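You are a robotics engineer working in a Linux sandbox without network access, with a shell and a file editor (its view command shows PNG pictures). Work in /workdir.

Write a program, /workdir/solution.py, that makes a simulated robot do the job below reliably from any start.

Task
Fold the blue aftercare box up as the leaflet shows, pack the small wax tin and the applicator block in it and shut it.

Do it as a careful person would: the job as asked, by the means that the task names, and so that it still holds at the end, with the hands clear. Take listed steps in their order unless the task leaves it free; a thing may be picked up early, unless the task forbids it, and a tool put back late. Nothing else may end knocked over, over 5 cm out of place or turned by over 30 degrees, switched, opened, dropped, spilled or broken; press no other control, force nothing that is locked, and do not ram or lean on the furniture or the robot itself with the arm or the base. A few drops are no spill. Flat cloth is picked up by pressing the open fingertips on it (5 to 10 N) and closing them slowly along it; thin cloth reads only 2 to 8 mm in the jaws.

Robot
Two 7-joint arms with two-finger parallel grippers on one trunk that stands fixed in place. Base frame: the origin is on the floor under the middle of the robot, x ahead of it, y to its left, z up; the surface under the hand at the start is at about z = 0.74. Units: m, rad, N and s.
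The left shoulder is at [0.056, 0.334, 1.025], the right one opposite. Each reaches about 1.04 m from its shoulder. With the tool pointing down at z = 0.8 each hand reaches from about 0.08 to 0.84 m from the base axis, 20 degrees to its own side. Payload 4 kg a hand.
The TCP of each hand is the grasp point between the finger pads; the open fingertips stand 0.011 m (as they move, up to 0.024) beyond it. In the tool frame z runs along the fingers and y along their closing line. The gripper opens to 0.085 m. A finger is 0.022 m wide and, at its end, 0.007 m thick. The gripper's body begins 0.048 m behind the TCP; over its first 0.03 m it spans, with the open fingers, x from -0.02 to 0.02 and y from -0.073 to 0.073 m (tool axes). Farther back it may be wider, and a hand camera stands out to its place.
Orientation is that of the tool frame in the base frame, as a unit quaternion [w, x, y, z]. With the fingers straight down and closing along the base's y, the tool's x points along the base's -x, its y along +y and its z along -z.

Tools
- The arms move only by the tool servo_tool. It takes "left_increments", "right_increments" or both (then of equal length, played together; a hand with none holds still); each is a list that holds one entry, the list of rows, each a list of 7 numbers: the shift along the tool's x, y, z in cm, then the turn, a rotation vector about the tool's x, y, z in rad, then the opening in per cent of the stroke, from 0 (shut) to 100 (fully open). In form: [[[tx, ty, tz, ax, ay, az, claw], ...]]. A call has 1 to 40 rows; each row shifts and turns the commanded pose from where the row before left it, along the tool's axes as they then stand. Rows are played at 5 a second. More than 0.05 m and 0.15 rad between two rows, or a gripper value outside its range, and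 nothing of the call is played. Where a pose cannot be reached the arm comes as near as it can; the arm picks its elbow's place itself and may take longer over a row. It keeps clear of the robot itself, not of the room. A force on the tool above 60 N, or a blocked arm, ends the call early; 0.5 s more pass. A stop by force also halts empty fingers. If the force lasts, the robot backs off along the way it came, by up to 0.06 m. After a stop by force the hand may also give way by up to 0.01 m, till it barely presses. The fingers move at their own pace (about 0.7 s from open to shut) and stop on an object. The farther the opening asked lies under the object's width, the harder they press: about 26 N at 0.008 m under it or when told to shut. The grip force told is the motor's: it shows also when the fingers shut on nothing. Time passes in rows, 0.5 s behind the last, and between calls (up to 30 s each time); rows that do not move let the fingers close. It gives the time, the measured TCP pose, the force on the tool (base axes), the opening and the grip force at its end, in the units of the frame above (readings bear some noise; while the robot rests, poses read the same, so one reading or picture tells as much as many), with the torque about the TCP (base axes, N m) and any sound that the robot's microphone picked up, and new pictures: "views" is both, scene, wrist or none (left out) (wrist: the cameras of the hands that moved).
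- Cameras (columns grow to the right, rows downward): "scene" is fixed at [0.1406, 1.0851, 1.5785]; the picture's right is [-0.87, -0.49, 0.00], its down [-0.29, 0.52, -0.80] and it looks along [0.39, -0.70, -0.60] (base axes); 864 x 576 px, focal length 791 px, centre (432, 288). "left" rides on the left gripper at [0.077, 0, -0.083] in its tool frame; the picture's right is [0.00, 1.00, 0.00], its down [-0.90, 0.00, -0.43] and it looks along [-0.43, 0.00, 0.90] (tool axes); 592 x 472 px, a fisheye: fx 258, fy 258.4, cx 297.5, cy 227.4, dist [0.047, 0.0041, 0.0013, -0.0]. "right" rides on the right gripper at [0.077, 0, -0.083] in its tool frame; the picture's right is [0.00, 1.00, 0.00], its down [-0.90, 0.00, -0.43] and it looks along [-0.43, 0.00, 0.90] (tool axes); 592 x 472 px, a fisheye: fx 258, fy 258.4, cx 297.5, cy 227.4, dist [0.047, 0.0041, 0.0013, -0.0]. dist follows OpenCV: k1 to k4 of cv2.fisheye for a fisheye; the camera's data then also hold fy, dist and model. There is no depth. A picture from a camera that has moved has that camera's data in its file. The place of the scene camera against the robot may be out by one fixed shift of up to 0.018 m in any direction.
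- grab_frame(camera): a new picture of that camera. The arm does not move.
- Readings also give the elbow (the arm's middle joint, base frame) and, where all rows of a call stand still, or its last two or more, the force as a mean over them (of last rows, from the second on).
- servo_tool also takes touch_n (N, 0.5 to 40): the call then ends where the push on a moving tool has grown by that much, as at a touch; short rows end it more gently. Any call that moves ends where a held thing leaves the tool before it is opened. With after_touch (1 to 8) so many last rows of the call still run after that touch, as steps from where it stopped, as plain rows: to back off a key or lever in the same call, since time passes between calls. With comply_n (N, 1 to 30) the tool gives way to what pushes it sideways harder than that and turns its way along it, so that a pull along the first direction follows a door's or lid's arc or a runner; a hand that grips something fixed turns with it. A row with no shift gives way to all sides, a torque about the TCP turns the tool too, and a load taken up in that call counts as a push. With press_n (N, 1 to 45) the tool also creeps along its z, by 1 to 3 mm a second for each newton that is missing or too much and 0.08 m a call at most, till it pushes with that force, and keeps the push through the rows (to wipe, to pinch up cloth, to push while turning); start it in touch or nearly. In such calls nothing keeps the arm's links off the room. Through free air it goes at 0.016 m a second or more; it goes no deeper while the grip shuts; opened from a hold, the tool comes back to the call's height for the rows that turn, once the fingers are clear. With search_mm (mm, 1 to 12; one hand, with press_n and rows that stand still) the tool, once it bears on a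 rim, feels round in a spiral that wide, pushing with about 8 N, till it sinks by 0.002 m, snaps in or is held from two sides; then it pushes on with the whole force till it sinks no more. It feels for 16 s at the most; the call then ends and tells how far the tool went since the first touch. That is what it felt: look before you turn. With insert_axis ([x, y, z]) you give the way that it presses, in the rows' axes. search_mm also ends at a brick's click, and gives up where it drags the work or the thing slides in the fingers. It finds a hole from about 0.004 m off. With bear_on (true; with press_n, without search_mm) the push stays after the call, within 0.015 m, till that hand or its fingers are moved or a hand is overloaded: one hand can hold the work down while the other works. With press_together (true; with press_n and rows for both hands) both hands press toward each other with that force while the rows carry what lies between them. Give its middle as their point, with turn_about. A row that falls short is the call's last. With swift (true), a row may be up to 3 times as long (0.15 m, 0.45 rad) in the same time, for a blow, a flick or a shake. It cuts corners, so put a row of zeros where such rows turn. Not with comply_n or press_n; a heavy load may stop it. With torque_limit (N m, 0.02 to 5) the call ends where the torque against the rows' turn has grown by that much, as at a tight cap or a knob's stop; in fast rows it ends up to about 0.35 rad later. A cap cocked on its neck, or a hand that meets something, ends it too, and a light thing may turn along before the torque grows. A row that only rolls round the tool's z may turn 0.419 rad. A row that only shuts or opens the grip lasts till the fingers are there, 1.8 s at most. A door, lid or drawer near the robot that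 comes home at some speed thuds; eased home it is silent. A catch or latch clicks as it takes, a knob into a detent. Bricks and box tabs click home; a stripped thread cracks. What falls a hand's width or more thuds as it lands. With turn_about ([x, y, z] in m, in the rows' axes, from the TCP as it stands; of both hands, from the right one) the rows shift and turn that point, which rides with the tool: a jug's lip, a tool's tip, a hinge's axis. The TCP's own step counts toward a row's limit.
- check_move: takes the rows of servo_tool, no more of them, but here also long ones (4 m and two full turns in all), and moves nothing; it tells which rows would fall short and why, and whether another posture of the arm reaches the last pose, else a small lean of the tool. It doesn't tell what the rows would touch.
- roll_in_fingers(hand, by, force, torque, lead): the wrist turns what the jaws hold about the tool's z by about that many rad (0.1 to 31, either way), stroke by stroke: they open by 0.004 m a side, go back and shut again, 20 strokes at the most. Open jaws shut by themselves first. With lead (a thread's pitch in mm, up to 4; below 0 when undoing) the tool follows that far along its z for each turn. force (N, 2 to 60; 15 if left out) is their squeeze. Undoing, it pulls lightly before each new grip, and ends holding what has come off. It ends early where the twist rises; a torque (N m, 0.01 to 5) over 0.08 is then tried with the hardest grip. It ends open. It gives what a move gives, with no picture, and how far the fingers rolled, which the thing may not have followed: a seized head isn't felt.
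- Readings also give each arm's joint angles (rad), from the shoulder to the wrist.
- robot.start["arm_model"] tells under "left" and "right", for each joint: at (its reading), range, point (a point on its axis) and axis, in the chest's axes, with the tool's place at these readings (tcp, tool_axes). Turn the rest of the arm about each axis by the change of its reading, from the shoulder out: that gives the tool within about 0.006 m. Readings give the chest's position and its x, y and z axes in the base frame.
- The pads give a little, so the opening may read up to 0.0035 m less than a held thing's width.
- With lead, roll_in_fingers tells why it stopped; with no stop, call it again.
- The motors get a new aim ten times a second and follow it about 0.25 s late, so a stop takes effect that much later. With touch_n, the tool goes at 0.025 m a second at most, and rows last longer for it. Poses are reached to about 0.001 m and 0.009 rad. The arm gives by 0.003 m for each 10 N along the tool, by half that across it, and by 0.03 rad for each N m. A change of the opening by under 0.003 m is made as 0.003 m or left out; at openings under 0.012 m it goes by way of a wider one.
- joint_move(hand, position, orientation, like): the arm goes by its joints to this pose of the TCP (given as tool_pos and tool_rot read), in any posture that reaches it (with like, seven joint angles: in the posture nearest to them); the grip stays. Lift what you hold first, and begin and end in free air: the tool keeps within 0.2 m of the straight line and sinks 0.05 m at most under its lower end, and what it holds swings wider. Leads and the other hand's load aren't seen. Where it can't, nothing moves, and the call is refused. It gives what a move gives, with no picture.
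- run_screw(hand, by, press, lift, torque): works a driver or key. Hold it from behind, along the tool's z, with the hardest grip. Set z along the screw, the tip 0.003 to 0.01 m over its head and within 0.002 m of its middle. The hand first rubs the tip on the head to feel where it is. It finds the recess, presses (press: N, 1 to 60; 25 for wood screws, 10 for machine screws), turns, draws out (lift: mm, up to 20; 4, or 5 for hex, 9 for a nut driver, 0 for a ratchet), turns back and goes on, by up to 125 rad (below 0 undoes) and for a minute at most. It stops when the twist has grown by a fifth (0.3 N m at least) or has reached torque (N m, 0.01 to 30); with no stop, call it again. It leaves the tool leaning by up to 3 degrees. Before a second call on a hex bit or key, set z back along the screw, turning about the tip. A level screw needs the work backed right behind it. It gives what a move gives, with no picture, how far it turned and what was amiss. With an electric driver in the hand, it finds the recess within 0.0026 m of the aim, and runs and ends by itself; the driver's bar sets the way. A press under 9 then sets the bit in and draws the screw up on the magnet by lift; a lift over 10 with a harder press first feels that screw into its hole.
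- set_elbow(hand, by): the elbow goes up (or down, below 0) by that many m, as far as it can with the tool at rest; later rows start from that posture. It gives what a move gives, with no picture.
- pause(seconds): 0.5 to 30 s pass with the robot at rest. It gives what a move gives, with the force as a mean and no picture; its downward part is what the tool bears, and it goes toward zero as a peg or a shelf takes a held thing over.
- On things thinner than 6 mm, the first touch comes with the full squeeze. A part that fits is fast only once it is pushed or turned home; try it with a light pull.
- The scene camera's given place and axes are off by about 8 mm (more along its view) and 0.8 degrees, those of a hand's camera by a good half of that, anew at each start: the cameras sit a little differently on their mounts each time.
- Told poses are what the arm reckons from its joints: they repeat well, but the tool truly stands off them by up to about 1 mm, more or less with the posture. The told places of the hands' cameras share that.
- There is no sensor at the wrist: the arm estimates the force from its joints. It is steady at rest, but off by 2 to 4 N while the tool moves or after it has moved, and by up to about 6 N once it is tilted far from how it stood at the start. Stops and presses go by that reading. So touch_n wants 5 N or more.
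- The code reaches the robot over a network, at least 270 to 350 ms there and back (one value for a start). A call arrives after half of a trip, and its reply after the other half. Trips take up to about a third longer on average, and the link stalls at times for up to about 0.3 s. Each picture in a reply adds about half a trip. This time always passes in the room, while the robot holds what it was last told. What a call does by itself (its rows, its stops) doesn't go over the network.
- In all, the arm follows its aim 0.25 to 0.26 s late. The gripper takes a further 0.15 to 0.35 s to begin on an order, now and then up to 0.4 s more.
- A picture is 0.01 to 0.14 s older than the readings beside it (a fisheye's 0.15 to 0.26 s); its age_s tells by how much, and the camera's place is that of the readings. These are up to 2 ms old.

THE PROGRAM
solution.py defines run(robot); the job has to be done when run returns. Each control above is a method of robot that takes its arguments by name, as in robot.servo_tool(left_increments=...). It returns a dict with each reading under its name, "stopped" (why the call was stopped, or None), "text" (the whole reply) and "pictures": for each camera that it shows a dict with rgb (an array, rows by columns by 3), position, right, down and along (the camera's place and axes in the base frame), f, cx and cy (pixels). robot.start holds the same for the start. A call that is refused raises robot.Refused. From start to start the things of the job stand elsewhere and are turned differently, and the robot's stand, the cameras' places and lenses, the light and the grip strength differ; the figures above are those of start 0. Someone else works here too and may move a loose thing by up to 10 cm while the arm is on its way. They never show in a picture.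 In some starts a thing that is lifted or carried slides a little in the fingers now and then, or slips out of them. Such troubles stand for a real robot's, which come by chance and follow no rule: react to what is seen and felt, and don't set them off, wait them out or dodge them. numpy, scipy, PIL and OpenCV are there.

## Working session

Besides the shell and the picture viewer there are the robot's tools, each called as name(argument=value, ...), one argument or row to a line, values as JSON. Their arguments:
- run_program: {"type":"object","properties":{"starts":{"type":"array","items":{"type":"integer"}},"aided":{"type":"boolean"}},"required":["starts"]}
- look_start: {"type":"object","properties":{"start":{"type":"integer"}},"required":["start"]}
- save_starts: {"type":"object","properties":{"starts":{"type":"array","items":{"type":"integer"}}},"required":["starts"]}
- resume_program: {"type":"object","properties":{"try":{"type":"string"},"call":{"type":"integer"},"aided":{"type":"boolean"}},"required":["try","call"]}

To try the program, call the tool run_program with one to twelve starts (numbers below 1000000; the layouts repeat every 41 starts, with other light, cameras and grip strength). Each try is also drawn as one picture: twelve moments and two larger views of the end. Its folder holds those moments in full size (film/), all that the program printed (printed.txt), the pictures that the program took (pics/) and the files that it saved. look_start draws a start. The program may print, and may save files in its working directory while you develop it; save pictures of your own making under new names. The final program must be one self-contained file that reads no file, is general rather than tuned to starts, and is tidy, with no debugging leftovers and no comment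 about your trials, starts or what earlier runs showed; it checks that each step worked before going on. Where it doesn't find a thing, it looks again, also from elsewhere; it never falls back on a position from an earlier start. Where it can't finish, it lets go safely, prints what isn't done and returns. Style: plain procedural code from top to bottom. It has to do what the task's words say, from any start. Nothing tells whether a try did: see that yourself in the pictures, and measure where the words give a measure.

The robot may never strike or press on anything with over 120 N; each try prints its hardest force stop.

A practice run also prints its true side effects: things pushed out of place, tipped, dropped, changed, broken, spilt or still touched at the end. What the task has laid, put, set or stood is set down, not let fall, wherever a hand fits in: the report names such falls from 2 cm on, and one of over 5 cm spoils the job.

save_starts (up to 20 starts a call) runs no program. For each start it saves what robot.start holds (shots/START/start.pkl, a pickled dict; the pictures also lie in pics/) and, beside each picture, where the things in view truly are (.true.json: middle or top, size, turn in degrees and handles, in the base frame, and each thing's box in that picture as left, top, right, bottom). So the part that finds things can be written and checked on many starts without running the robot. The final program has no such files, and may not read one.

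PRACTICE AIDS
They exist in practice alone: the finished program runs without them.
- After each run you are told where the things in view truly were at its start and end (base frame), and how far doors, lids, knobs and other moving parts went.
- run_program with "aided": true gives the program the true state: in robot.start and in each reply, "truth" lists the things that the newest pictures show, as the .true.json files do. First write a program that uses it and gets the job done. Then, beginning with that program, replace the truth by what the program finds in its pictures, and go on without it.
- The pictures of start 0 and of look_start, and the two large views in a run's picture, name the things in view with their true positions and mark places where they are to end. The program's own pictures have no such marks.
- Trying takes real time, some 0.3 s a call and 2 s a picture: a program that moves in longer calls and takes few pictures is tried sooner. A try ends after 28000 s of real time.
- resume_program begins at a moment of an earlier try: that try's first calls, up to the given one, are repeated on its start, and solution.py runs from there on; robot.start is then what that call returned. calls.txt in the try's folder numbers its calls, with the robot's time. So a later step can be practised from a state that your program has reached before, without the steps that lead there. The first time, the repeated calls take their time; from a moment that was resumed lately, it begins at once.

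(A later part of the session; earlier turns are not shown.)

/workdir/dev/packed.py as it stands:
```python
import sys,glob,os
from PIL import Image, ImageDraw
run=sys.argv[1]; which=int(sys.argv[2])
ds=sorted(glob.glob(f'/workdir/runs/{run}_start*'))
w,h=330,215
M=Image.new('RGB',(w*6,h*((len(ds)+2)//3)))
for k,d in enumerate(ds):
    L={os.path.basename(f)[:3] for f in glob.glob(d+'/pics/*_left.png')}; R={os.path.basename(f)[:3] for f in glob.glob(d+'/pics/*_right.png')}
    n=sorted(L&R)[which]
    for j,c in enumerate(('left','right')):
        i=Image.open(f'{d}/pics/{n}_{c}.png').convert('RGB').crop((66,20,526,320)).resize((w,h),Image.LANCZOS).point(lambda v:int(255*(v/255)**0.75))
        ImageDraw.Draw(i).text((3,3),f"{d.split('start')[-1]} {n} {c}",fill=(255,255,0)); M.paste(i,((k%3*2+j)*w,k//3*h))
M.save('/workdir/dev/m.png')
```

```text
truly, parts that move: blue aftercare box right back ear turns from 90 (shut) to 0 (open) degrees: 0 at the start, -27.6 to 156.6 on the way, 89.6 at the end; blue aftercare box right side turns from 90 (shut) to 0 (open) degrees: -0 at the start, -0 to 146.2 on the way, 89.3 at the end; blue aftercare box back wall turns from 90 (shut) to 0 (open) degrees: -0 at the start, -1 to 90.5 on the way, 87.6 at the end; blue aftercare box right lid wing turns from 90 (shut) to 0 (open) degrees: 0 at the start, 0 to 163.5 on the way, 96.8 at the end; blue aftercare box right front ear turns from 90 (shut) to 0 (open) degrees: -0 at the start, -27.6 to 159.4 on the way, 89.6 at the end; blue aftercare box lid turns from 90 (shut) to 0 (open) degrees: 0 at the start, -0.2 to 92.8 on the way, 92.8 at the end; blue aftercare box front wall turns from 90 (shut) to 0 (open) degrees: -0 at the start, -0 to 92.2 on the way, 89.5 at the end;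 blue aftercare box left back ear turns from 90 (shut) to 0 (open) degrees: 0 at the start, -20.6 to 156.2 on the way, 89.6 at the end
The box is folded, packed and shut.

start 2027: the program ran to its end; ended at 844 s after 225 calls; force stops 0; side effects: none; picture: runs/108_start2027/film.png
truly, at the start (base frame, m): blue aftercare box middle [0.59, 0.049, 0.741], turned 14.0 degrees; small wax tin middle [0.635, -0.296, 0.749], turned 32.0 degrees; blue aftercare box inside top [0.59, 0.05, 0.743], turned 14.0 degrees; applicator block middle [0.835, -0.144, 0.749], turned 97.0 degrees; blue aftercare box left back ear middle [0.466, 0.128, 0.741], turned to 0.0 degrees (shut 90.0, open 0.0); blue aftercare box left side middle [0.491, 0.024, 0.741], turned to -0.0 degrees (shut 90.0, open 0.0); blue aftercare box left front ear middle [0.517, -0.08, 0.741], turned to -0.0 degrees (shut 90.0, open 0.0); blue aftercare box back wall middle [0.565, 0.153, 0.741], turned to -0.0 degrees (shut 90.0, open 0.0); blue aftercare box left lid wing middle [0.45, 0.233, 0.741], turned to 0.0 degrees (shut 90.0, open 0.0); blue aftercare box inner wall middle [0.63, -0.111, 0.741], turned to 0.0 degrees (shut 90.0, open 0.0); blue aftercare box lid middle [0.54, 0.252, 0.741], turned to 0.0 degrees (shut 90.0, open 0.0); blue aftercare box wall top middle [0.623, -0.083, 0.741], turned to -0.0 degrees (shut 90.0, open 0.0); blue aftercare box front wall middle [0.616, -0.055, 0.741], turned to -0.0 degrees (shut 90.0, open 0.0); blue aftercare box right back ear middle [0.664, 0.177, 0.741], turned to 0.0 degrees (shut 90.0, open 0.0); blue aftercare box right side middle [0.69, 0.073, 0.741], turned to -0.0 degrees (shut 90.0, open 0.0); blue aftercare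 box right lid wing middle [0.628, 0.277, 0.741], turned to 0.0 degrees (shut 90.0, open 0.0)
truly, at the end (base frame, m): blue aftercare box inside top [0.534, 0.05, 0.743], turned 6.0 degrees; blue aftercare box wall top middle [0.543, -0.029, 0.793], turned to 88.1 degrees (shut 90.0, open 0.0); blue aftercare box lid flap middle [0.542, -0.021, 0.771], turned to 87.1 degrees (shut 90.0, open 0.0); blue aftercare box front wall middle [0.543, -0.033, 0.767], turned to 89.4 degrees (shut 90.0, open 0.0); blue aftercare box inner wall middle [0.542, -0.026, 0.768], turned to 91.1 degrees (shut 90.0, open 0.0); blue aftercare box lid middle [0.534, 0.056, 0.792], turned to 92.6 degrees (shut 90.0, open 0.0); blue aftercare box right lid wing middle [0.603, 0.06, 0.773], turned to 96.2 degrees (shut 90.0, open 0.0); blue aftercare box left lid wing middle [0.465, 0.045, 0.773], turned to 96.4 degrees (shut 90.0, open 0.0); blue aftercare box right side middle [0.611, 0.057, 0.767], turned to 89.3 degrees (shut 90.0, open 0.0); blue aftercare box left side middle [0.458, 0.04, 0.767], turned to 89.3 degrees (shut 90.0, open 0.0); blue aftercare box back wall middle [0.525, 0.131, 0.767], turned to 87.6 degrees (shut 90.0, open 0.0); leaflet middle [0.902, 0.175, 0.873], turned -80.0 degrees
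truly, parts that move: blue aftercare box left back ear turns from 90 (shut) to 0 (open) degrees: 0 at the start, -27.9 to 157.7 on the way, 89.5 at the end; blue aftercare box left side turns from 90 (shut) to 0 (open) degrees: -0 at the start, -0 to 146.6 on the way, 89.3 at the end; blue aftercare box left front ear turns from 90 (shut) to 0 (open) degrees: -0 at the start, -27.9 to 157.4 on the way, 89.6 at the end; blue aftercare box back wall turns from 90 (shut) to 0 (open) degrees: -0 at the start, -0.6 to 90.6 on the way, 87.6 at the end; blue aftercare box left lid wing turns from 90 (shut) to 0 (open) degrees: 0 at the start, 0 to 162.8 on the way, 96.4 at the end; blue aftercare box inner wall turns from 90 (shut) to 0 (open) degrees: 0 at the start, -6.9 to 121.4 on the way, 91.1 at the end; blue aftercare box lid turns from 90 (shut) to 0 (open) degrees: 0 at the start, -0.1 to 92.6 on the way, 92.6 at the end; blue aftercare box wall top turns from 90 (shut) to 0 (open) degrees: -0 at the start, -2.6 to 89.3 on the way, 88.1 at the end
Trying to pack the tin: the tin is no longer where it was
The box is folded, packed and shut.

start 2032: the program ran to its end; ended at 801 s after 214 calls; force stops 0; side effects: none; picture: runs/108_start2032/film.png
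truly, at the start (base frame, m): blue aftercare box middle [0.561, 0.136, 0.741], turned -11.0 degrees; small wax tin middle [0.501, -0.137, 0.749], turned -166.0 degrees; blue aftercare box inside top [0.562, 0.137, 0.743], turned -11.0 degrees; applicator block middle [0.749, -0.053, 0.749], turned 140.0 degrees; blue aftercare box left back ear middle [0.481, 0.26, 0.741], turned to 0.0 degrees (shut 90.0, open 0.0); blue aftercare box left side middle [0.461, 0.155, 0.741], turned to -0.0 degrees (shut 90.0, open 0.0); blue aftercare box back wall middle [0.582, 0.241, 0.741], turned to -0.0 degrees (shut 90.0, open 0.0); blue aftercare box left lid wing middle [0.512, 0.362, 0.741], turned to 0.0 degrees (shut 90.0, open 0.0); blue aftercare box lid middle [0.601, 0.341, 0.741], turned to 0.0 degrees (shut 90.0, open 0.0); blue aftercare box inner wall middle [0.53, -0.026, 0.741], turned to 0.0 degrees (shut 90.0, open 0.0); blue aftercare box wall top middle [0.535, 0.002, 0.741], turned to -0.0 degrees (shut 90.0, open 0.0); blue aftercare box left front ear middle [0.441, 0.049, 0.741], turned to -0.0 degrees (shut 90.0, open 0.0); blue aftercare box right back ear middle [0.682, 0.221, 0.741], turned to 0.0 degrees (shut 90.0, open 0.0); blue aftercare box right side middle [0.662, 0.116, 0.741], turned to -0.0 degrees (shut 90.0, open 0.0); blue aftercare box front wall middle [0.541, 0.03, 0.741], turned to -0.0 degrees (shut 90.0, open 0.0); blue aftercare box right lid wing middle [0.692, 0.327, 0.741], turned to 0.0 degrees (shut 90.0, open 0.0)
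truly, at the end (base frame, m): blue aftercare box inside top [0.536, 0.111, 0.743], turned 4.0 degrees; blue aftercare box wall top middle [0.541, 0.031, 0.793], turned to 87.8 degrees (shut 90.0, open 0.0); blue aftercare box front wall middle [0.541, 0.028, 0.767], turned to 89.4 degrees (shut 90.0, open 0.0); blue aftercare box lid flap middle [0.541, 0.039, 0.77], turned to 86.6 degrees (shut 90.0, open 0.0); blue aftercare box inner wall middle [0.541, 0.035, 0.768], turned to 91.4 degrees (shut 90.0, open 0.0); blue aftercare box lid middle [0.536, 0.116, 0.792], turned to 93.1 degrees (shut 90.0, open 0.0); blue aftercare box right lid wing middle [0.606, 0.118, 0.772], turned to 97.1 degrees (shut 90.0, open 0.0); blue aftercare box left lid wing middle [0.466, 0.109, 0.772], turned to 96.1 degrees (shut 90.0, open 0.0); blue aftercare box right side middle [0.613, 0.114, 0.767], turned to 89.4 degrees (shut 90.0, open 0.0); blue aftercare box left side middle [0.46, 0.105, 0.767], turned to 89.4 degrees (shut 90.0, open 0.0); blue aftercare box left back ear middle [0.483, 0.185, 0.767], turned to 89.5 degrees (shut 90.0, open 0.0); blue aftercare box back wall middle [0.531, 0.192, 0.767], turned to 87.6 degrees (shut 90.0, open 0.0); leaflet middle [0.85, 0.43, 0.873], turned -86.0 degrees
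truly, parts that move: blue aftercare box left back ear turns from 90 (shut) to 0 (open) degrees: 0 at the start, -27.9 to 157.8 on the way, 89.5 at the end; blue aftercare box left side turns from 90 (shut) to 0 (open) degrees: -0 at the start, -0 to 146.9 on the way, 89.4 at the end; blue aftercare box back wall turns from 90 (shut) to 0 (open) degrees: -0 at the start, -1.1 to 90.6 on the way, 87.6 at the end; blue aftercare box left lid wing turns from 90 (shut) to 0 (open) degrees: 0 at the start, 0 to 162.2 on the way, 96.1 at the end; blue aftercare box lid turns from 90 (shut) to 0 (open) degrees: 0 at the start, -0.2 to 93.1 on the way, 93.1 at the end; blue aftercare box inner wall turns from 90 (shut) to 0 (open) degrees: 0 at the start, -6.3 to 122.6 on the way, 91.4 at the end; blue aftercare box wall top turns from 90 (shut) to 0 (open) degrees: -0 at the start, -2.7 to 89.1 on the way, 87.8 at the end; blue aftercare box left front ear turns from 90 (shut) to 0 (open) degrees: -0 at the start, -27.9 to 159.2 on the way, 89.6 at the end
Trying to pack the block: the block is no longer where it was
The box is folded, packed and shut.

start 2045: the program ran to its end; ended at 857 s after 218 calls; force stops 0; side effects: none; picture: runs/108_start2045/film.png
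truly, at the start (base frame, m): blue aftercare box middle [0.704, 0.28, 0.741], turned 28.0 degrees; small wax tin middle [0.547, -0.032, 0.749], turned -8.0 degrees; blue aftercare box inside top [0.704, 0.282, 0.743], turned 28.0 degrees; applicator block middle [0.531, 0.061, 0.749], turned 146.0 degrees; blue aftercare box left lid wing middle [0.524, 0.426, 0.741], turned to 0.0 degrees (shut 90.0, open 0.0); blue aftercare box left back ear middle [0.564, 0.327, 0.741], turned to 0.0 degrees (shut 90.0, open 0.0); blue aftercare box lid middle [0.607, 0.465, 0.741], turned to 0.0 degrees (shut 90.0, open 0.0); blue aftercare box left front ear middle [0.664, 0.138, 0.741], turned to -0.0 degrees (shut 90.0, open 0.0); blue aftercare box left side middle [0.614, 0.233, 0.741], turned to -0.0 degrees (shut 90.0, open 0.0); blue aftercare box back wall middle [0.654, 0.375, 0.741], turned to -0.0 degrees (shut 90.0, open 0.0); blue aftercare box lid flap middle [0.561, 0.552, 0.741], turned to 0.0 degrees (shut 90.0, open 0.0)
truly, at the end (base frame, m): blue aftercare box inside top [0.535, 0.08, 0.743], turned 4.0 degrees; blue aftercare box wall top middle [0.54, 0.0, 0.793], turned to 88.1 degrees (shut 90.0, open 0.0); blue aftercare box front wall middle [0.54, -0.003, 0.767], turned to 89.4 degrees (shut 90.0, open 0.0); blue aftercare box lid flap middle [0.54, 0.008, 0.769], turned to 86.3 degrees (shut 90.0, open 0.0); blue aftercare box inner wall middle [0.54, 0.004, 0.768], turned to 91.1 degrees (shut 90.0, open 0.0); blue aftercare box lid middle [0.535, 0.085, 0.791], turned to 93.4 degrees (shut 90.0, open 0.0); blue aftercare box right lid wing middle [0.604, 0.087, 0.771], turned to 96.7 degrees (shut 90.0, open 0.0); blue aftercare box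 right side middle [0.612, 0.083, 0.767], turned to 89.4 degrees (shut 90.0, open 0.0); blue aftercare box left side middle [0.458, 0.073, 0.767], turned to 89.4 degrees (shut 90.0, open 0.0); blue aftercare box back wall middle [0.529, 0.161, 0.767], turned to 87.6 degrees (shut 90.0, open 0.0)
truly, parts that move: blue aftercare box left lid wing turns from 90 (shut) to 0 (open) degrees: 0 at the start, 0 to 164.3 on the way, 97.3 at the end; blue aftercare box left back ear turns from 90 (shut) to 0 (open) degrees: 0 at the start, -27.9 to 157.7 on the way, 89.5 at the end; blue aftercare box lid turns from 90 (shut) to 0 (open) degrees: 0 at the start, -0.1 to 93.4 on the way, 93.4 at the end; blue aftercare box left front ear turns from 90 (shut) to 0 (open) degrees: -0 at the start, -27.9 to 158.6 on the way, 89.6 at the end; blue aftercare box left side turns from 90 (shut) to 0 (open) degrees: -0 at the start, -0 to 146.8 on the way, 89.4 at the end; blue aftercare box back wall turns from 90 (shut) to 0 (open) degrees: -0 at the start, -1 to 90.6 on the way, 87.6 at the end; blue aftercare box lid flap turns from 90 (shut) to 0 (open) degrees: 0 at the start, -1.2 to 98.7 on the way, 86.3 at the end; blue aftercare box front wall turns from 90 (shut) to 0 (open) degrees: -0 at the start, -0 to 91.4 on the way, 89.4 at the end
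The box is folded, packed and shut.

start 2046: the program ran to its end; ended at 779 s after 207 calls; force stops 0; side effects: none; picture: runs/108_start2046/film.png
truly, at the start (base frame, m): blue aftercare box middle [0.559, 0.187, 0.741], turned 7.0 degrees; small wax tin middle [0.618, -0.05, 0.749], turned -156.0 degrees; blue aftercare box inside top [0.559, 0.189, 0.743], turned 7.0 degrees; applicator block middle [0.731, -0.129, 0.749], turned 178.0 degrees; blue aftercare box left back ear middle [0.445, 0.281, 0.741], turned to 0.0 degrees (shut 90.0, open 0.0); blue aftercare box left side middle [0.458, 0.175, 0.741], turned to -0.0 degrees (shut 90.0, open 0.0); blue aftercare box back wall middle [0.546, 0.294, 0.741], turned to -0.0 degrees (shut 90.0, open 0.0); blue aftercare box inner wall middle [0.579, 0.024, 0.741], turned to 0.0 degrees (shut 90.0, open 0.0); blue aftercare box wall top middle [0.576, 0.052, 0.741], turned to -0.0 degrees (shut 90.0, open 0.0); blue aftercare box left lid wing middle [0.443, 0.387, 0.741], turned to 0.0 degrees (shut 90.0, open 0.0); blue aftercare box left front ear middle [0.471, 0.068, 0.741], turned to -0.0 degrees (shut 90.0, open 0.0); blue aftercare box lid middle [0.534, 0.395, 0.741], turned to 0.0 degrees (shut 90.0, open 0.0); blue aftercare box front wall middle [0.572, 0.081, 0.741], turned to -0.0 degrees (shut 90.0, open 0.0); blue aftercare box right back ear middle [0.648, 0.306, 0.741], turned to 0.0 degrees (shut 90.0, open 0.0); blue aftercare box right side middle [0.661, 0.2, 0.741], turned to -0.0 degrees (shut 90.0, open 0.0); blue aftercare box right lid wing middle [0.625, 0.409, 0.741], turned to 0.0 degrees (shut 90.0, open 0.0)
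truly, at the end (base frame, m): blue aftercare box inside top [0.523, 0.166, 0.743], turned -5.0 degrees; blue aftercare box wall top middle [0.516, 0.086, 0.793], turned to 87.2 degrees (shut 90.0, open 0.0); blue aftercare box lid flap middle [0.517, 0.094, 0.77], turned to 86.8 degrees (shut 90.0, open 0.0); blue aftercare box front wall middle [0.516, 0.083, 0.767], turned to 89.4 degrees (shut 90.0, open 0.0); blue aftercare box inner wall middle [0.517, 0.09, 0.768], turned to 92.0 degrees (shut 90.0, open 0.0); blue aftercare box lid middle [0.523, 0.171, 0.792], turned to 92.9 degrees (shut 90.0, open 0.0); blue aftercare box left lid wing middle [0.454, 0.174, 0.772], turned to 96.6 degrees (shut 90.0, open 0.0); blue aftercare box right lid wing middle [0.594, 0.163, 0.772], turned to 92.8 degrees (shut 90.0, open 0.0); blue aftercare box right side middle [0.599, 0.158, 0.767], turned to 89.3 degrees (shut 90.0, open 0.0); blue aftercare box left side middle [0.446, 0.17, 0.767], turned to 89.3 degrees (shut 90.0, open 0.0); blue aftercare box back wall middle [0.529, 0.247, 0.767], turned to 87.6 degrees (shut 90.0, open 0.0)
truly, parts that move: blue aftercare box left back ear turns from 90 (shut) to 0 (open) degrees: 0 at the start, -35.3 to 157 on the way, 89.4 at the end; blue aftercare box left side turns from 90 (shut) to 0 (open) degrees: -0 at the start, -0 to 148.7 on the way, 89.3 at the end; blue aftercare box back wall turns from 90 (shut) to 0 (open) degrees: -0 at the start, -1.4 to 90.6 on the way, 87.6 at the end; blue aftercare box inner wall turns from 90 (shut) to 0 (open) degrees: 0 at the start, -6.4 to 123.5 on the way, 92 at the end; blue aftercare box wall top turns from 90 (shut) to 0 (open) degrees: -0 at the start, -2.7 to 88.9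 on the way, 87.2 at the end; blue aftercare box left lid wing turns from 90 (shut) to 0 (open) degrees: 0 at the start, 0 to 163.3 on the way, 96.6 at the end; blue aftercare box left front ear turns from 90 (shut) to 0 (open) degrees: -0 at the start, -35.4 to 158.1 on the way, 89.6 at the end; blue aftercare box lid turns from 90 (shut) to 0 (open) degrees: 0 at the start, -0.4 to 92.9 on the way, 92.9 at the end
Trying to pack the block: the block is no longer where it was
The box is folded, packed and shut.

start 2047: the program ran to its end; ended at 750 s after 191 calls; force stops 0; side effects: none; picture: runs/108_start2047/film.png
truly, at the start (base frame, m): blue aftercare box middle [0.509, 0.204, 0.741], turned 168.0 degrees; small wax tin middle [0.624, -0.206, 0.749], turned -96.0 degrees; blue aftercare box inside top [0.508, 0.202, 0.743], turned 168.0 degrees; applicator block middle [0.707, -0.09, 0.749], turned -70.0 degrees; blue aftercare box lid flap middle [0.447, -0.097, 0.741], turned to 0.0 degrees (shut 90.0, open 0.0); blue aftercare box left lid wing middle [0.556, -0.023, 0.741], turned to 0.0 degrees (shut 90.0, open 0.0); blue aftercare box lid middle [0.466, -0.001, 0.741], turned to -0.0 degrees (shut 90.0, open 0.0); blue aftercare box right side middle [0.409, 0.224, 0.741], turned to -0.0 degrees (shut 90.0, open 0.0); blue aftercare box front wall middle [0.531, 0.309, 0.741], turned to -0.0 degrees (shut 90.0, open 0.0); blue aftercare box wall top middle [0.536, 0.337, 0.741], turned to -0.0 degrees (shut 90.0, open 0.0); blue aftercare box right front ear middle [0.431, 0.33, 0.741], turned to -0.0 degrees (shut 90.0, open 0.0); blue aftercare box right lid wing middle [0.376, 0.014, 0.741], turned to 0.0 degrees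 (shut 90.0, open 0.0); blue aftercare box left back ear middle [0.587, 0.079, 0.741], turned to 0.0 degrees (shut 90.0, open 0.0); blue aftercare box left side middle [0.609, 0.183, 0.741], turned to -0.0 degrees (shut 90.0, open 0.0); blue aftercare box back wall middle [0.487, 0.099, 0.741], turned to -0.0 degrees (shut 90.0, open 0.0); blue aftercare box inner wall middle [0.542, 0.365, 0.741], turned to 0.0 degrees (shut 90.0, open 0.0)
truly, at the end (base frame, m): blue aftercare box inside top [0.491, 0.077, 0.743], turned 174.0 degrees; blue aftercare box wall top middle [0.5, 0.156, 0.793], turned to 84.6 degrees (shut 90.0, open 0.0); blue aftercare box front wall middle [0.5, 0.16, 0.767], turned to 89.5 degrees (shut 90.0, open 0.0); blue aftercare box inner wall middle [0.499, 0.153, 0.768], turned to 94.5 degrees (shut 90.0, open 0.0); blue aftercare box lid flap middle [0.499, 0.148, 0.768], turned to 86.2 degrees (shut 90.0, open 0.0); blue aftercare box lid middle [0.49, 0.071, 0.791], turned to 93.6 degrees (shut 90.0, open 0.0); blue aftercare box right lid wing middle [0.421, 0.082, 0.771], turned to 96.5 degrees (shut 90.0, open 0.0); blue aftercare box left lid wing middle [0.56, 0.066, 0.771], turned to 96.4 degrees (shut 90.0, open 0.0); blue aftercare box right side middle [0.415, 0.087, 0.767], turned to 89.5 degrees (shut 90.0, open 0.0); blue aftercare box left side middle [0.567, 0.07, 0.767], turned to 89.5 degrees (shut 90.0, open 0.0); blue aftercare box back wall middle [0.482, -0.004, 0.767], turned to 87.6 degrees (shut 90.0, open 0.0); leaflet middle [0.859, 0.22, 0.873], turned -72.0 degrees
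truly, parts that move: blue aftercare box lid flap turns from 90 (shut) to 0 (open) degrees: 0 at the start, -1.2 to 103.4 on the way, 86.2 at the end; blue aftercare box left lid wing turns from 90 (shut) to 0 (open) degrees: 0 at the start, 0 to 162.7 on the way, 96.4 at the end; blue aftercare box lid turns from 90 (shut) to 0 (open) degrees: -0 at the start, -0 to 93.6 on the way, 93.6 at the end; blue aftercare box right side turns from 90 (shut) to 0 (open) degrees: -0 at the start, -0 to 146.2 on the way, 89.5 at the end; blue aftercare box front wall turns from 90 (shut) to 0 (open) degrees: -0 at the start, -0 to 91.1 on the way, 89.5 at the end; blue aftercare box wall top turns from 90 (shut) to 0 (open) degrees: -0 at the start, -2.7 to 86.3 on the way, 84.6 at the end; blue aftercare box right front ear turns from 90 (shut) to 0 (open) degrees: -0 at the start, -27.6 to 157.8 on the way, 89.6 at the end; blue aftercare box right lid wing turns from 90 (shut) to 0 (open) degrees: 0 at the start, -0.4 to 162.9 on the way, 96.5 at the end
The box is folded, packed and shut.

start 2048: the program ran to its end; ended at 773 s after 197 calls; force stops 0; side effects: none; picture: runs/108_start2048/film.png
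truly, at the start (base frame, m): blue aftercare box middle [0.627, 0.046, 0.741], turned -5.0 degrees; small wax tin middle [0.817, -0.064, 0.749], turned -140.0 degrees; blue aftercare box inside top [0.627, 0.047, 0.743], turned -5.0 degrees; applicator block middle [0.774, -0.19, 0.749], turned 13.0 degrees; blue aftercare box left back ear middle [0.536, 0.162, 0.741], turned to 0.0 degrees (shut 90.0, open 0.0); blue aftercare box inner wall middle [0.612, -0.118, 0.741], turned to 0.0 degrees (shut 90.0, open 0.0); blue aftercare box left lid wing middle [0.556, 0.266, 0.741], turned to 0.0 degrees (shut 90.0, open 0.0); blue aftercare box left front ear middle [0.516, -0.052, 0.741], turned to -0.0 degrees (shut 90.0, open 0.0); blue aftercare box wall top middle [0.615, -0.09, 0.741], turned to -0.0 degrees (shut 90.0, open 0.0); blue aftercare box back wall middle [0.637, 0.153, 0.741], turned to -0.0 degrees (shut 90.0, open 0.0); blue aftercare box left side middle [0.526, 0.055, 0.741], turned to -0.0 degrees (shut 90.0, open 0.0); blue aftercare box front wall middle [0.617, -0.061, 0.741], turned to -0.0 degrees (shut 90.0, open 0.0); blue aftercare box lid middle [0.647, 0.254, 0.741], turned to 0.0 degrees (shut 90.0, open 0.0); blue aftercare box lid flap middle [0.656, 0.351, 0.741], turned to 0.0 degrees (shut 90.0, open 0.0); blue aftercare box right front ear middle [0.719, -0.071, 0.741], turned to -0.0 degrees (shut 90.0, open 0.0); blue aftercare box right back ear middle [0.739, 0.143, 0.741], turned to 0.0 degrees (shut 90.0, open 0.0)
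truly, at the end (base frame, m): blue aftercare box inside top [0.562, 0.123, 0.743], turned -1.0 degrees; blue aftercare box wall top middle [0.561, 0.043, 0.793], turned to 87.2 degrees (shut 90.0, open 0.0); blue aftercare box front wall middle [0.561, 0.04, 0.767], turned to 89.4 degrees (shut 90.0, open 0.0); blue aftercare box inner wall middle [0.561, 0.047, 0.768], turned to 92.0 degrees (shut 90.0, open 0.0); blue aftercare box lid flap middle [0.561, 0.052, 0.768], turned to 86.1 degrees (shut 90.0, open 0.0); blue aftercare box lid middle [0.562, 0.129, 0.791], turned to 93.7 degrees (shut 90.0, open 0.0); blue aftercare box right lid wing middle [0.633, 0.125, 0.771], turned to 95.1 degrees (shut 90.0, open 0.0); blue aftercare box left lid wing middle [0.493, 0.127, 0.771], turned to 97.5 degrees (shut 90.0, open 0.0); blue aftercare box right side middle [0.639, 0.12, 0.767], turned to 89.5 degrees (shut 90.0, open 0.0); blue aftercare box left side middle [0.486, 0.123, 0.767], turned to 89.5 degrees (shut 90.0, open 0.0); blue aftercare box back wall middle [0.564, 0.204, 0.767], turned to 87.6 degrees (shut 90.0, open 0.0); leaflet middle [0.979, 0.151, 0.873], turned -88.0 degrees
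truly, parts that move: blue aftercare box left back ear turns from 90 (shut) to 0 (open) degrees: 0 at the start, -27.9 to 157.8 on the way, 89.5 at the end; blue aftercare box inner wall turns from 90 (shut) to 0 (open) degrees: 0 at the start, -6.4 to 121.3 on the way, 92 at the end; blue aftercare box left lid wing turns from 90 (shut) to 0 (open) degrees: 0 at the start, 0 to 164.7 on the way, 97.5 at the end; blue aftercare box left front ear turns from 90 (shut) to 0 (open) degrees: -0 at the start, -27.9 to 157.9 on the way, 89.6 at the end; blue aftercare box wall top turns from 90 (shut) to 0 (open) degrees: -0 at the start, -2.8 to 88.5 on the way, 87.2 at the end; blue aftercare box back wall turns from 90 (shut) to 0 (open) degrees: -0 at the start, -0.7 to 90.6 on the way, 87.6 at the end; blue aftercare box left side turns from 90 (shut) to 0 (open) degrees: -0 at the start, -0 to 146.7 on the way, 89.5 at the end; blue aftercare box front wall turns from 90 (shut) to 0 (open) degrees: -0 at the start, -0 to 91.1 on the way, 89.4 at the end
The box is folded, packed and shut.

start 2049: the program ran to its end; ended at 741 s after 194 calls; force stops 0; side effects: none; picture: runs/108_start2049/film.png
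truly, at the start (base frame, m): blue aftercare box middle [0.622, 0.172, 0.741], turned 22.0 degrees; small wax tin middle [0.457, -0.061, 0.749], turned -126.0 degrees; blue aftercare box inside top [0.621, 0.174, 0.743], turned 22.0 degrees; applicator block middle [0.565, -0.099, 0.749], turned -113.0 degrees; blue aftercare box left back ear middle [0.488, 0.234, 0.741], turned to 0.0 degrees (shut 90.0, open 0.0); blue aftercare box left lid wing middle [0.459, 0.337, 0.741], turned to 0.0 degrees (shut 90.0, open 0.0); blue aftercare box back wall middle [0.583, 0.272, 0.741], turned to -0.0 degrees (shut 90.0, open 0.0); blue aftercare box lid middle [0.545, 0.367, 0.741], turned to 0.0 degrees (shut 90.0, open 0.0); blue aftercare box left side middle [0.527, 0.135, 0.741], turned to -0.0 degrees (shut 90.0, open 0.0); blue aftercare box lid flap middle [0.509, 0.458, 0.741], turned to 0.0 degrees (shut 90.0, open 0.0); blue aftercare box right lid wing middle [0.629, 0.404, 0.741], turned to 0.0 degrees (shut 90.0, open 0.0); blue aftercare box right back ear middle [0.678, 0.309, 0.741], turned to 0.0 degrees (shut 90.0, open 0.0); blue aftercare box left front ear middle [0.566, 0.035, 0.741], turned to -0.0 degrees (shut 90.0, open 0.0); blue aftercare box right side middle [0.717, 0.21, 0.741], turned to -0.0 degrees (shut 90.0, open 0.0); blue aftercare box front wall middle [0.661, 0.073, 0.741], turned to -0.0 degrees (shut 90.0, open 0.0)
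truly, at the end (base frame, m): blue aftercare box middle [0.53, 0.175, 0.741], turned 0.0 degrees; blue aftercare box inside top [0.53, 0.177, 0.743], turned 0.0 degrees; blue aftercare box wall top middle [0.529, 0.097, 0.793], turned to 79.1 degrees (shut 90.0, open 0.0); blue aftercare box lid flap middle [0.529, 0.105, 0.77], turned to 86.8 degrees (shut 90.0, open 0.0); blue aftercare box front wall middle [0.529, 0.094, 0.767], turned to 89.5 degrees (shut 90.0, open 0.0); blue aftercare box inner wall middle [0.529, 0.101, 0.769], turned to 99.9 degrees (shut 90.0, open 0.0); blue aftercare box lid middle [0.53, 0.183, 0.792], turned to 93.0 degrees (shut 90.0, open 0.0); blue aftercare box right lid wing middle [0.6, 0.179, 0.772], turned to 96.9 degrees (shut 90.0, open 0.0); blue aftercare box left lid wing middle [0.46, 0.18, 0.772], turned to 97.1 degrees (shut 90.0, open 0.0); blue aftercare box right side middle [0.607, 0.175, 0.767], turned to 89.4 degrees (shut 90.0, open 0.0); blue aftercare box left side middle [0.453, 0.176, 0.767], turned to 89.4 degrees (shut 90.0, open 0.0); blue aftercare box back wall middle [0.53, 0.258, 0.767], turned to 87.6 degrees (shut 90.0, open 0.0); leaflet middle [0.88, 0.317, 0.873], turned -78.0 degrees
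truly, parts that move: blue aftercare box left back ear turns from 90 (shut) to 0 (open) degrees: 0 at the start, -30.3 to 158.7 on the way, 89.7 at the end; blue aftercare box left lid wing turns from 90 (shut) to 0 (open) degrees: 0 at the start, 0 to 163.8 on the way, 97.1 at the end; blue aftercare box back wall turns from 90 (shut) to 0 (open) degrees: -0 at the start, -0.3 to 90.6 on the way, 87.6 at the end; blue aftercare box lid turns from 90 (shut) to 0 (open) degrees: 0 at the start, -0.1 to 93 on the way, 93 at the end; blue aftercare box left side turns from 90 (shut) to 0 (open) degrees: -0 at the start, -0 to 147.5 on the way, 89.4 at the end; blue aftercare box lid flap turns from 90 (shut) to 0 (open) degrees: 0 at the start, -1.3 to 103.8 on the way, 86.8 at the end; blue aftercare box right lid wing turns from 90 (shut) to 0 (open) degrees: 0 at the start, 0 to 162.9 on the way, 96.9 at the end; blue aftercare box right back ear turns from 90 (shut) to 0 (open) degrees: 0 at the start, -27.9 to 155.8 on the way, 89.7 at the end
The box is folded, packed and shut.

start 2050: the program ran to its end; ended at 762 s after 195 calls; force stops 0; side effects: none; picture: runs/108_start2050/film.png
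truly, at the start (base frame, m): blue aftercare box middle [0.656, 0.206, 0.741], turned 15.0 degrees; small wax tin middle [0.472, 0.011, 0.749], turned -15.0 degrees; blue aftercare box inside top [0.655, 0.208, 0.743], turned 15.0 degrees; applicator block middle [0.608, -0.152, 0.749], turned -107.0 degrees; blue aftercare box left lid wing middle [0.511, 0.387, 0.741], turned to 0.0 degrees (shut 90.0, open 0.0); blue aftercare box left back ear middle [0.529, 0.282, 0.741], turned to 0.0 degrees (shut 90.0, open 0.0); blue aftercare box lid middle [0.6, 0.408, 0.741], turned to 0.0 degrees (shut 90.0, open 0.0); blue aftercare box back wall middle [0.627, 0.31, 0.741], turned to -0.0 degrees (shut 90.0, open 0.0); blue aftercare box lid flap middle [0.575, 0.502, 0.741], turned to 0.0 degrees (shut 90.0, open 0.0); blue aftercare box left side middle [0.557, 0.179, 0.741], turned to -0.0 degrees (shut 90.0, open 0.0); blue aftercare box right lid wing middle [0.688, 0.435, 0.741], turned to 0.0 degrees (shut 90.0, open 0.0); blue aftercare box right back ear middle [0.726, 0.336, 0.741], turned to 0.0 degrees (shut 90.0, open 0.0); blue aftercare box left front ear middle [0.586, 0.075, 0.741], turned to -0.0 degrees (shut 90.0, open 0.0); blue aftercare box right side middle [0.754, 0.233, 0.741], turned to -0.0 degrees (shut 90.0, open 0.0); blue aftercare box front wall middle [0.684, 0.103, 0.741], turned to -0.0 degrees (shut 90.0, open 0.0); blue aftercare box wall top middle [0.692, 0.075, 0.741], turned to -0.0 degrees (shut 90.0, open 0.0)
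truly, at the end (base frame, m): blue aftercare box inside top [0.547, 0.114, 0.743], turned 3.0 degrees; blue aftercare box wall top middle [0.551, 0.034, 0.793], turned to 87.5 degrees (shut 90.0, open 0.0); blue aftercare box front wall middle [0.552, 0.03, 0.767], turned to 89.4 degrees (shut 90.0, open 0.0); blue aftercare box lid flap middle [0.551, 0.042, 0.769], turned to 86.6 degrees (shut 90.0, open 0.0); blue aftercare box inner wall middle [0.551, 0.038, 0.768], turned to 91.7 degrees (shut 90.0, open 0.0); blue aftercare box lid middle [0.547, 0.119, 0.791], turned to 93.2 degrees (shut 90.0, open 0.0); blue aftercare box left lid wing middle [0.478, 0.113, 0.772], turned to 99.4 degrees (shut 90.0, open 0.0); blue aftercare box right lid wing middle [0.617, 0.12, 0.772], turned to 96.6 degrees (shut 90.0, open 0.0); blue aftercare box right side middle [0.624, 0.116, 0.767], turned to 89.4 degrees (shut 90.0, open 0.0); blue aftercare box left side middle [0.471, 0.108, 0.767], turned to 89.4 degrees (shut 90.0, open 0.0); blue aftercare box back wall middle [0.543, 0.195, 0.767], turned to 87.6 degrees (shut 90.0, open 0.0); leaflet middle [0.911, 0.223, 0.873], turned -86.0 degrees
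truly, parts that move: blue aftercare box left lid wing turns from 90 (shut) to 0 (open) degrees: 0 at the start, 0 to 167.8 on the way, 99.4 at the end; blue aftercare box left back ear turns from 90 (shut) to 0 (open) degrees: 0 at the start, -27.9 to 157.3 on the way, 89.5 at the end; blue aftercare box lid turns from 90 (shut) to 0 (open) degrees: 0 at the start, 0 to 93.2 on the way, 93.2 at the end; blue aftercare box back wall turns from 90 (shut) to 0 (open) degrees: -0 at the start, -0.4 to 90.6 on the way, 87.6 at the end; blue aftercare box lid flap turns from 90 (shut) to 0 (open) degrees: 0 at the start, -1.3 to 104.1 on the way, 86.6 at the end; blue aftercare box left side turns from 90 (shut) to 0 (open) degrees: -0 at the start, -0 to 146.9 on the way, 89.4 at the end; blue aftercare box right lid wing turns from 90 (shut) to 0 (open) degrees: 0 at the start, -0.3 to 162.8 on the way, 96.6 at the end; blue aftercare box right back ear turns from 90 (shut) to 0 (open) degrees: 0 at the start, -23.1 to 157.8 on the way, 89.5 at the end
The box is folded, packed and shut.

start 2051: the program ran to its end; ended at 821 s after 212 calls; force stops 0; side effects: none; picture: runs/108_start2051/film.png
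truly, at the start (base frame, m): blue aftercare box middle [0.556, 0.273, 0.741], turned -19.0 degrees; small wax tin middle [0.769, -0.037, 0.749], turned -120.0 degrees; blue aftercare box inside top [0.556, 0.275, 0.743], turned -19.0 degrees; applicator block middle [0.619, -0.041, 0.749], turned -14.0 degrees; blue aftercare box left back ear middle [0.493, 0.407, 0.741], turned to 0.0 degrees (shut 90.0, open 0.0); blue aftercare box left side middle [0.459, 0.306, 0.741], turned to -0.0 degrees (shut 90.0, open 0.0); blue aftercare box back wall middle [0.59, 0.375, 0.741], turned to -0.0 degrees (shut 90.0, open 0.0); blue aftercare box left lid wing middle [0.537, 0.504, 0.741], turned to 0.0 degrees (shut 90.0, open 0.0); blue aftercare box lid middle [0.622, 0.472, 0.741], turned to 0.0 degrees (shut 90.0, open 0.0); blue aftercare box right back ear middle [0.686, 0.342, 0.741], turned to 0.0 degrees (shut 90.0, open 0.0); blue aftercare box left front ear middle [0.425, 0.204, 0.741], turned to -0.0 degrees (shut 90.0, open 0.0); blue aftercare box right side middle [0.652, 0.241, 0.741], turned to -0.0 degrees (shut 90.0, open 0.0); blue aftercare box front wall middle [0.521, 0.172, 0.741], turned to -0.0 degrees (shut 90.0, open 0.0); blue aftercare box right lid wing middle [0.71, 0.445, 0.741], turned to 0.0 degrees (shut 90.0, open 0.0); blue aftercare box wall top middle [0.512, 0.144, 0.741], turned to -0.0 degrees (shut 90.0, open 0.0); blue aftercare box inner wall middle [0.503, 0.117, 0.741], turned to 0.0 degrees (shut 90.0, open 0.0)
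truly, at the end (base frame, m): blue aftercare box inside top [0.48, 0.002, 0.743], turned 4.0 degrees; blue aftercare box wall top middle [0.486, -0.078, 0.793], turned to 88.0 degrees (shut 90.0, open 0.0); blue aftercare box front wall middle [0.486, -0.082, 0.767], turned to 89.4 degrees (shut 90.0, open 0.0); blue aftercare box inner wall middle [0.486, -0.075, 0.768], turned to 91.2 degrees (shut 90.0, open 0.0); blue aftercare box lid flap middle [0.486, -0.07, 0.767], turned to 85.8 degrees (shut 90.0, open 0.0); blue aftercare box lid middle [0.48, 0.007, 0.79], turned to 93.9 degrees (shut 90.0, open 0.0); blue aftercare box right lid wing middle [0.549, 0.009, 0.771], turned to 98.6 degrees (shut 90.0, open 0.0); blue aftercare box left lid wing middle [0.411, -0.001, 0.771], turned to 97.0 degrees (shut 90.0, open 0.0); blue aftercare box right side middle [0.557, 0.005, 0.767], turned to 89.5 degrees (shut 90.0, open 0.0); blue aftercare box left side middle [0.404, -0.006, 0.767], turned to 89.5 degrees (shut 90.0, open 0.0); blue aftercare box back wall middle [0.474, 0.082, 0.767], turned to 87.7 degrees (shut 90.0, open 0.0)
truly, parts that move: blue aftercare box left back ear turns from 90 (shut) to 0 (open) degrees: 0 at the start, -27.9 to 157.9 on the way, 89.6 at the end; blue aftercare box left side turns from 90 (shut) to 0 (open) degrees: -0 at the start, -0 to 146.8 on the way, 89.5 at the end; blue aftercare box back wall turns from 90 (shut) to 0 (open) degrees: -0 at the start, -0.4 to 90.6 on the way, 87.7 at the end; blue aftercare box left lid wing turns from 90 (shut) to 0 (open) degrees: 0 at the start, 0 to 163.5 on the way, 97 at the end; blue aftercare box lid turns from 90 (shut) to 0 (open) degrees: 0 at the start, 0 to 93.9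 on the way, 93.9 at the end; blue aftercare box right back ear turns from 90 (shut) to 0 (open) degrees: 0 at the start, -27.9 to 156.4 on the way, 89.5 at the end; blue aftercare box left front ear turns from 90 (shut) to 0 (open) degrees: -0 at the start, -27.9 to 158.8 on the way, 89.6 at the end; blue aftercare box right side turns from 90 (shut) to 0 (open) degrees: -0 at the start, -0 to 146.8 on the way, 89.5 at the end
The box is folded, packed and shut.
```

```bash
cd /workdir && python3 dev/packed.py 108 -2 && cp dev/m.png dev/m1.png && python3 dev/packed.py 108 -1; head -c 1500 runs/108_start2049/calls.txt; echo; grep -n -i click runs/108_start2049/calls.txt | head; for d in runs/108_start*; do echo $d $(grep -c -i click $d/calls.txt); done
```

```text
1 4.6 s joint_move
2 9.0 s joint_move
3 11.9 s servo_tool
4 20.1 s servo_tool
5 23.2 s servo_tool
6 25.1 s servo_tool
7 27.3 s servo_tool
8 28.7 s servo_tool
9 30.3 s servo_tool
10 31.6 s servo_tool
11 37.0 s servo_tool
12 39.0 s servo_tool
13 40.6 s servo_tool
14 42.8 s servo_tool
15 46.0 s servo_tool
16 47.9 s servo_tool
17 50.1 s servo_tool
18 51.5 s servo_tool
19 53.3 s servo_tool
20 54.5 s servo_tool
21 57.0 s servo_tool
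22 58.9 s servo_tool
23 60.5 s servo_tool
24 62.7 s servo_tool
25 67.4 s servo_tool
26 71.4 s servo_tool
27 76.1 s servo_tool
28 79.6 s servo_tool
29 82.8 s servo_tool
30 85.5 s servo_tool
31 86.9 s servo_tool
32 88.6 s servo_tool
33 93.5 s servo_tool
34 96.4 s servo_tool
35 100.1 s servo_tool
36 104.9 s servo_tool
37 107.2 s servo_tool
38 109.7 s servo_tool
39 115.3 s servo_tool
40 124.1 s servo_tool
41 133.0 s servo_tool
42 134.0 s servo_tool
43 136.5 s servo_tool
44 141.4 s servo_tool
45 144.2 s servo_tool
46 148.0 s servo_tool
47 152.8 s servo_tool
48 154.6 s servo_tool
49 157.8 s servo_tool
50 163.5 s servo_tool
51 172.4 s servo_tool
52 181.2 s servo_tool
53 182.3 s servo_tool
54 184.8 s servo_tool
55 189.1 s servo_tool
56 190.8 s servo_tool
57 195.4 s servo_tool
58 198.0 s servo_tool
59 199.4 s servo_tool
60 201.0 s servo_tool
61 209.3 s servo_tool
62 218.2 s servo_tool
63 224.3 s servo_tool
64 227.4 s servo_tool
65 236.2 s servo_tool
66 242.2 s servo_tool
67 244.3 s servo_tool
68 252.1 s servo_tool
69 254.1 s servo_tool
70 258.9 s servo_tool
71 26
runs/108_start2014 0
runs/108_start2024 0
runs/108_start2026 0
runs/108_start2027 0
runs/108_start2032 0
runs/108_start2045 0
runs/108_start2046 0
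runs/108_start2047 0
runs/108_start2048 0
runs/108_start2049 0
runs/108_start2050 0
runs/108_start2051 0
```

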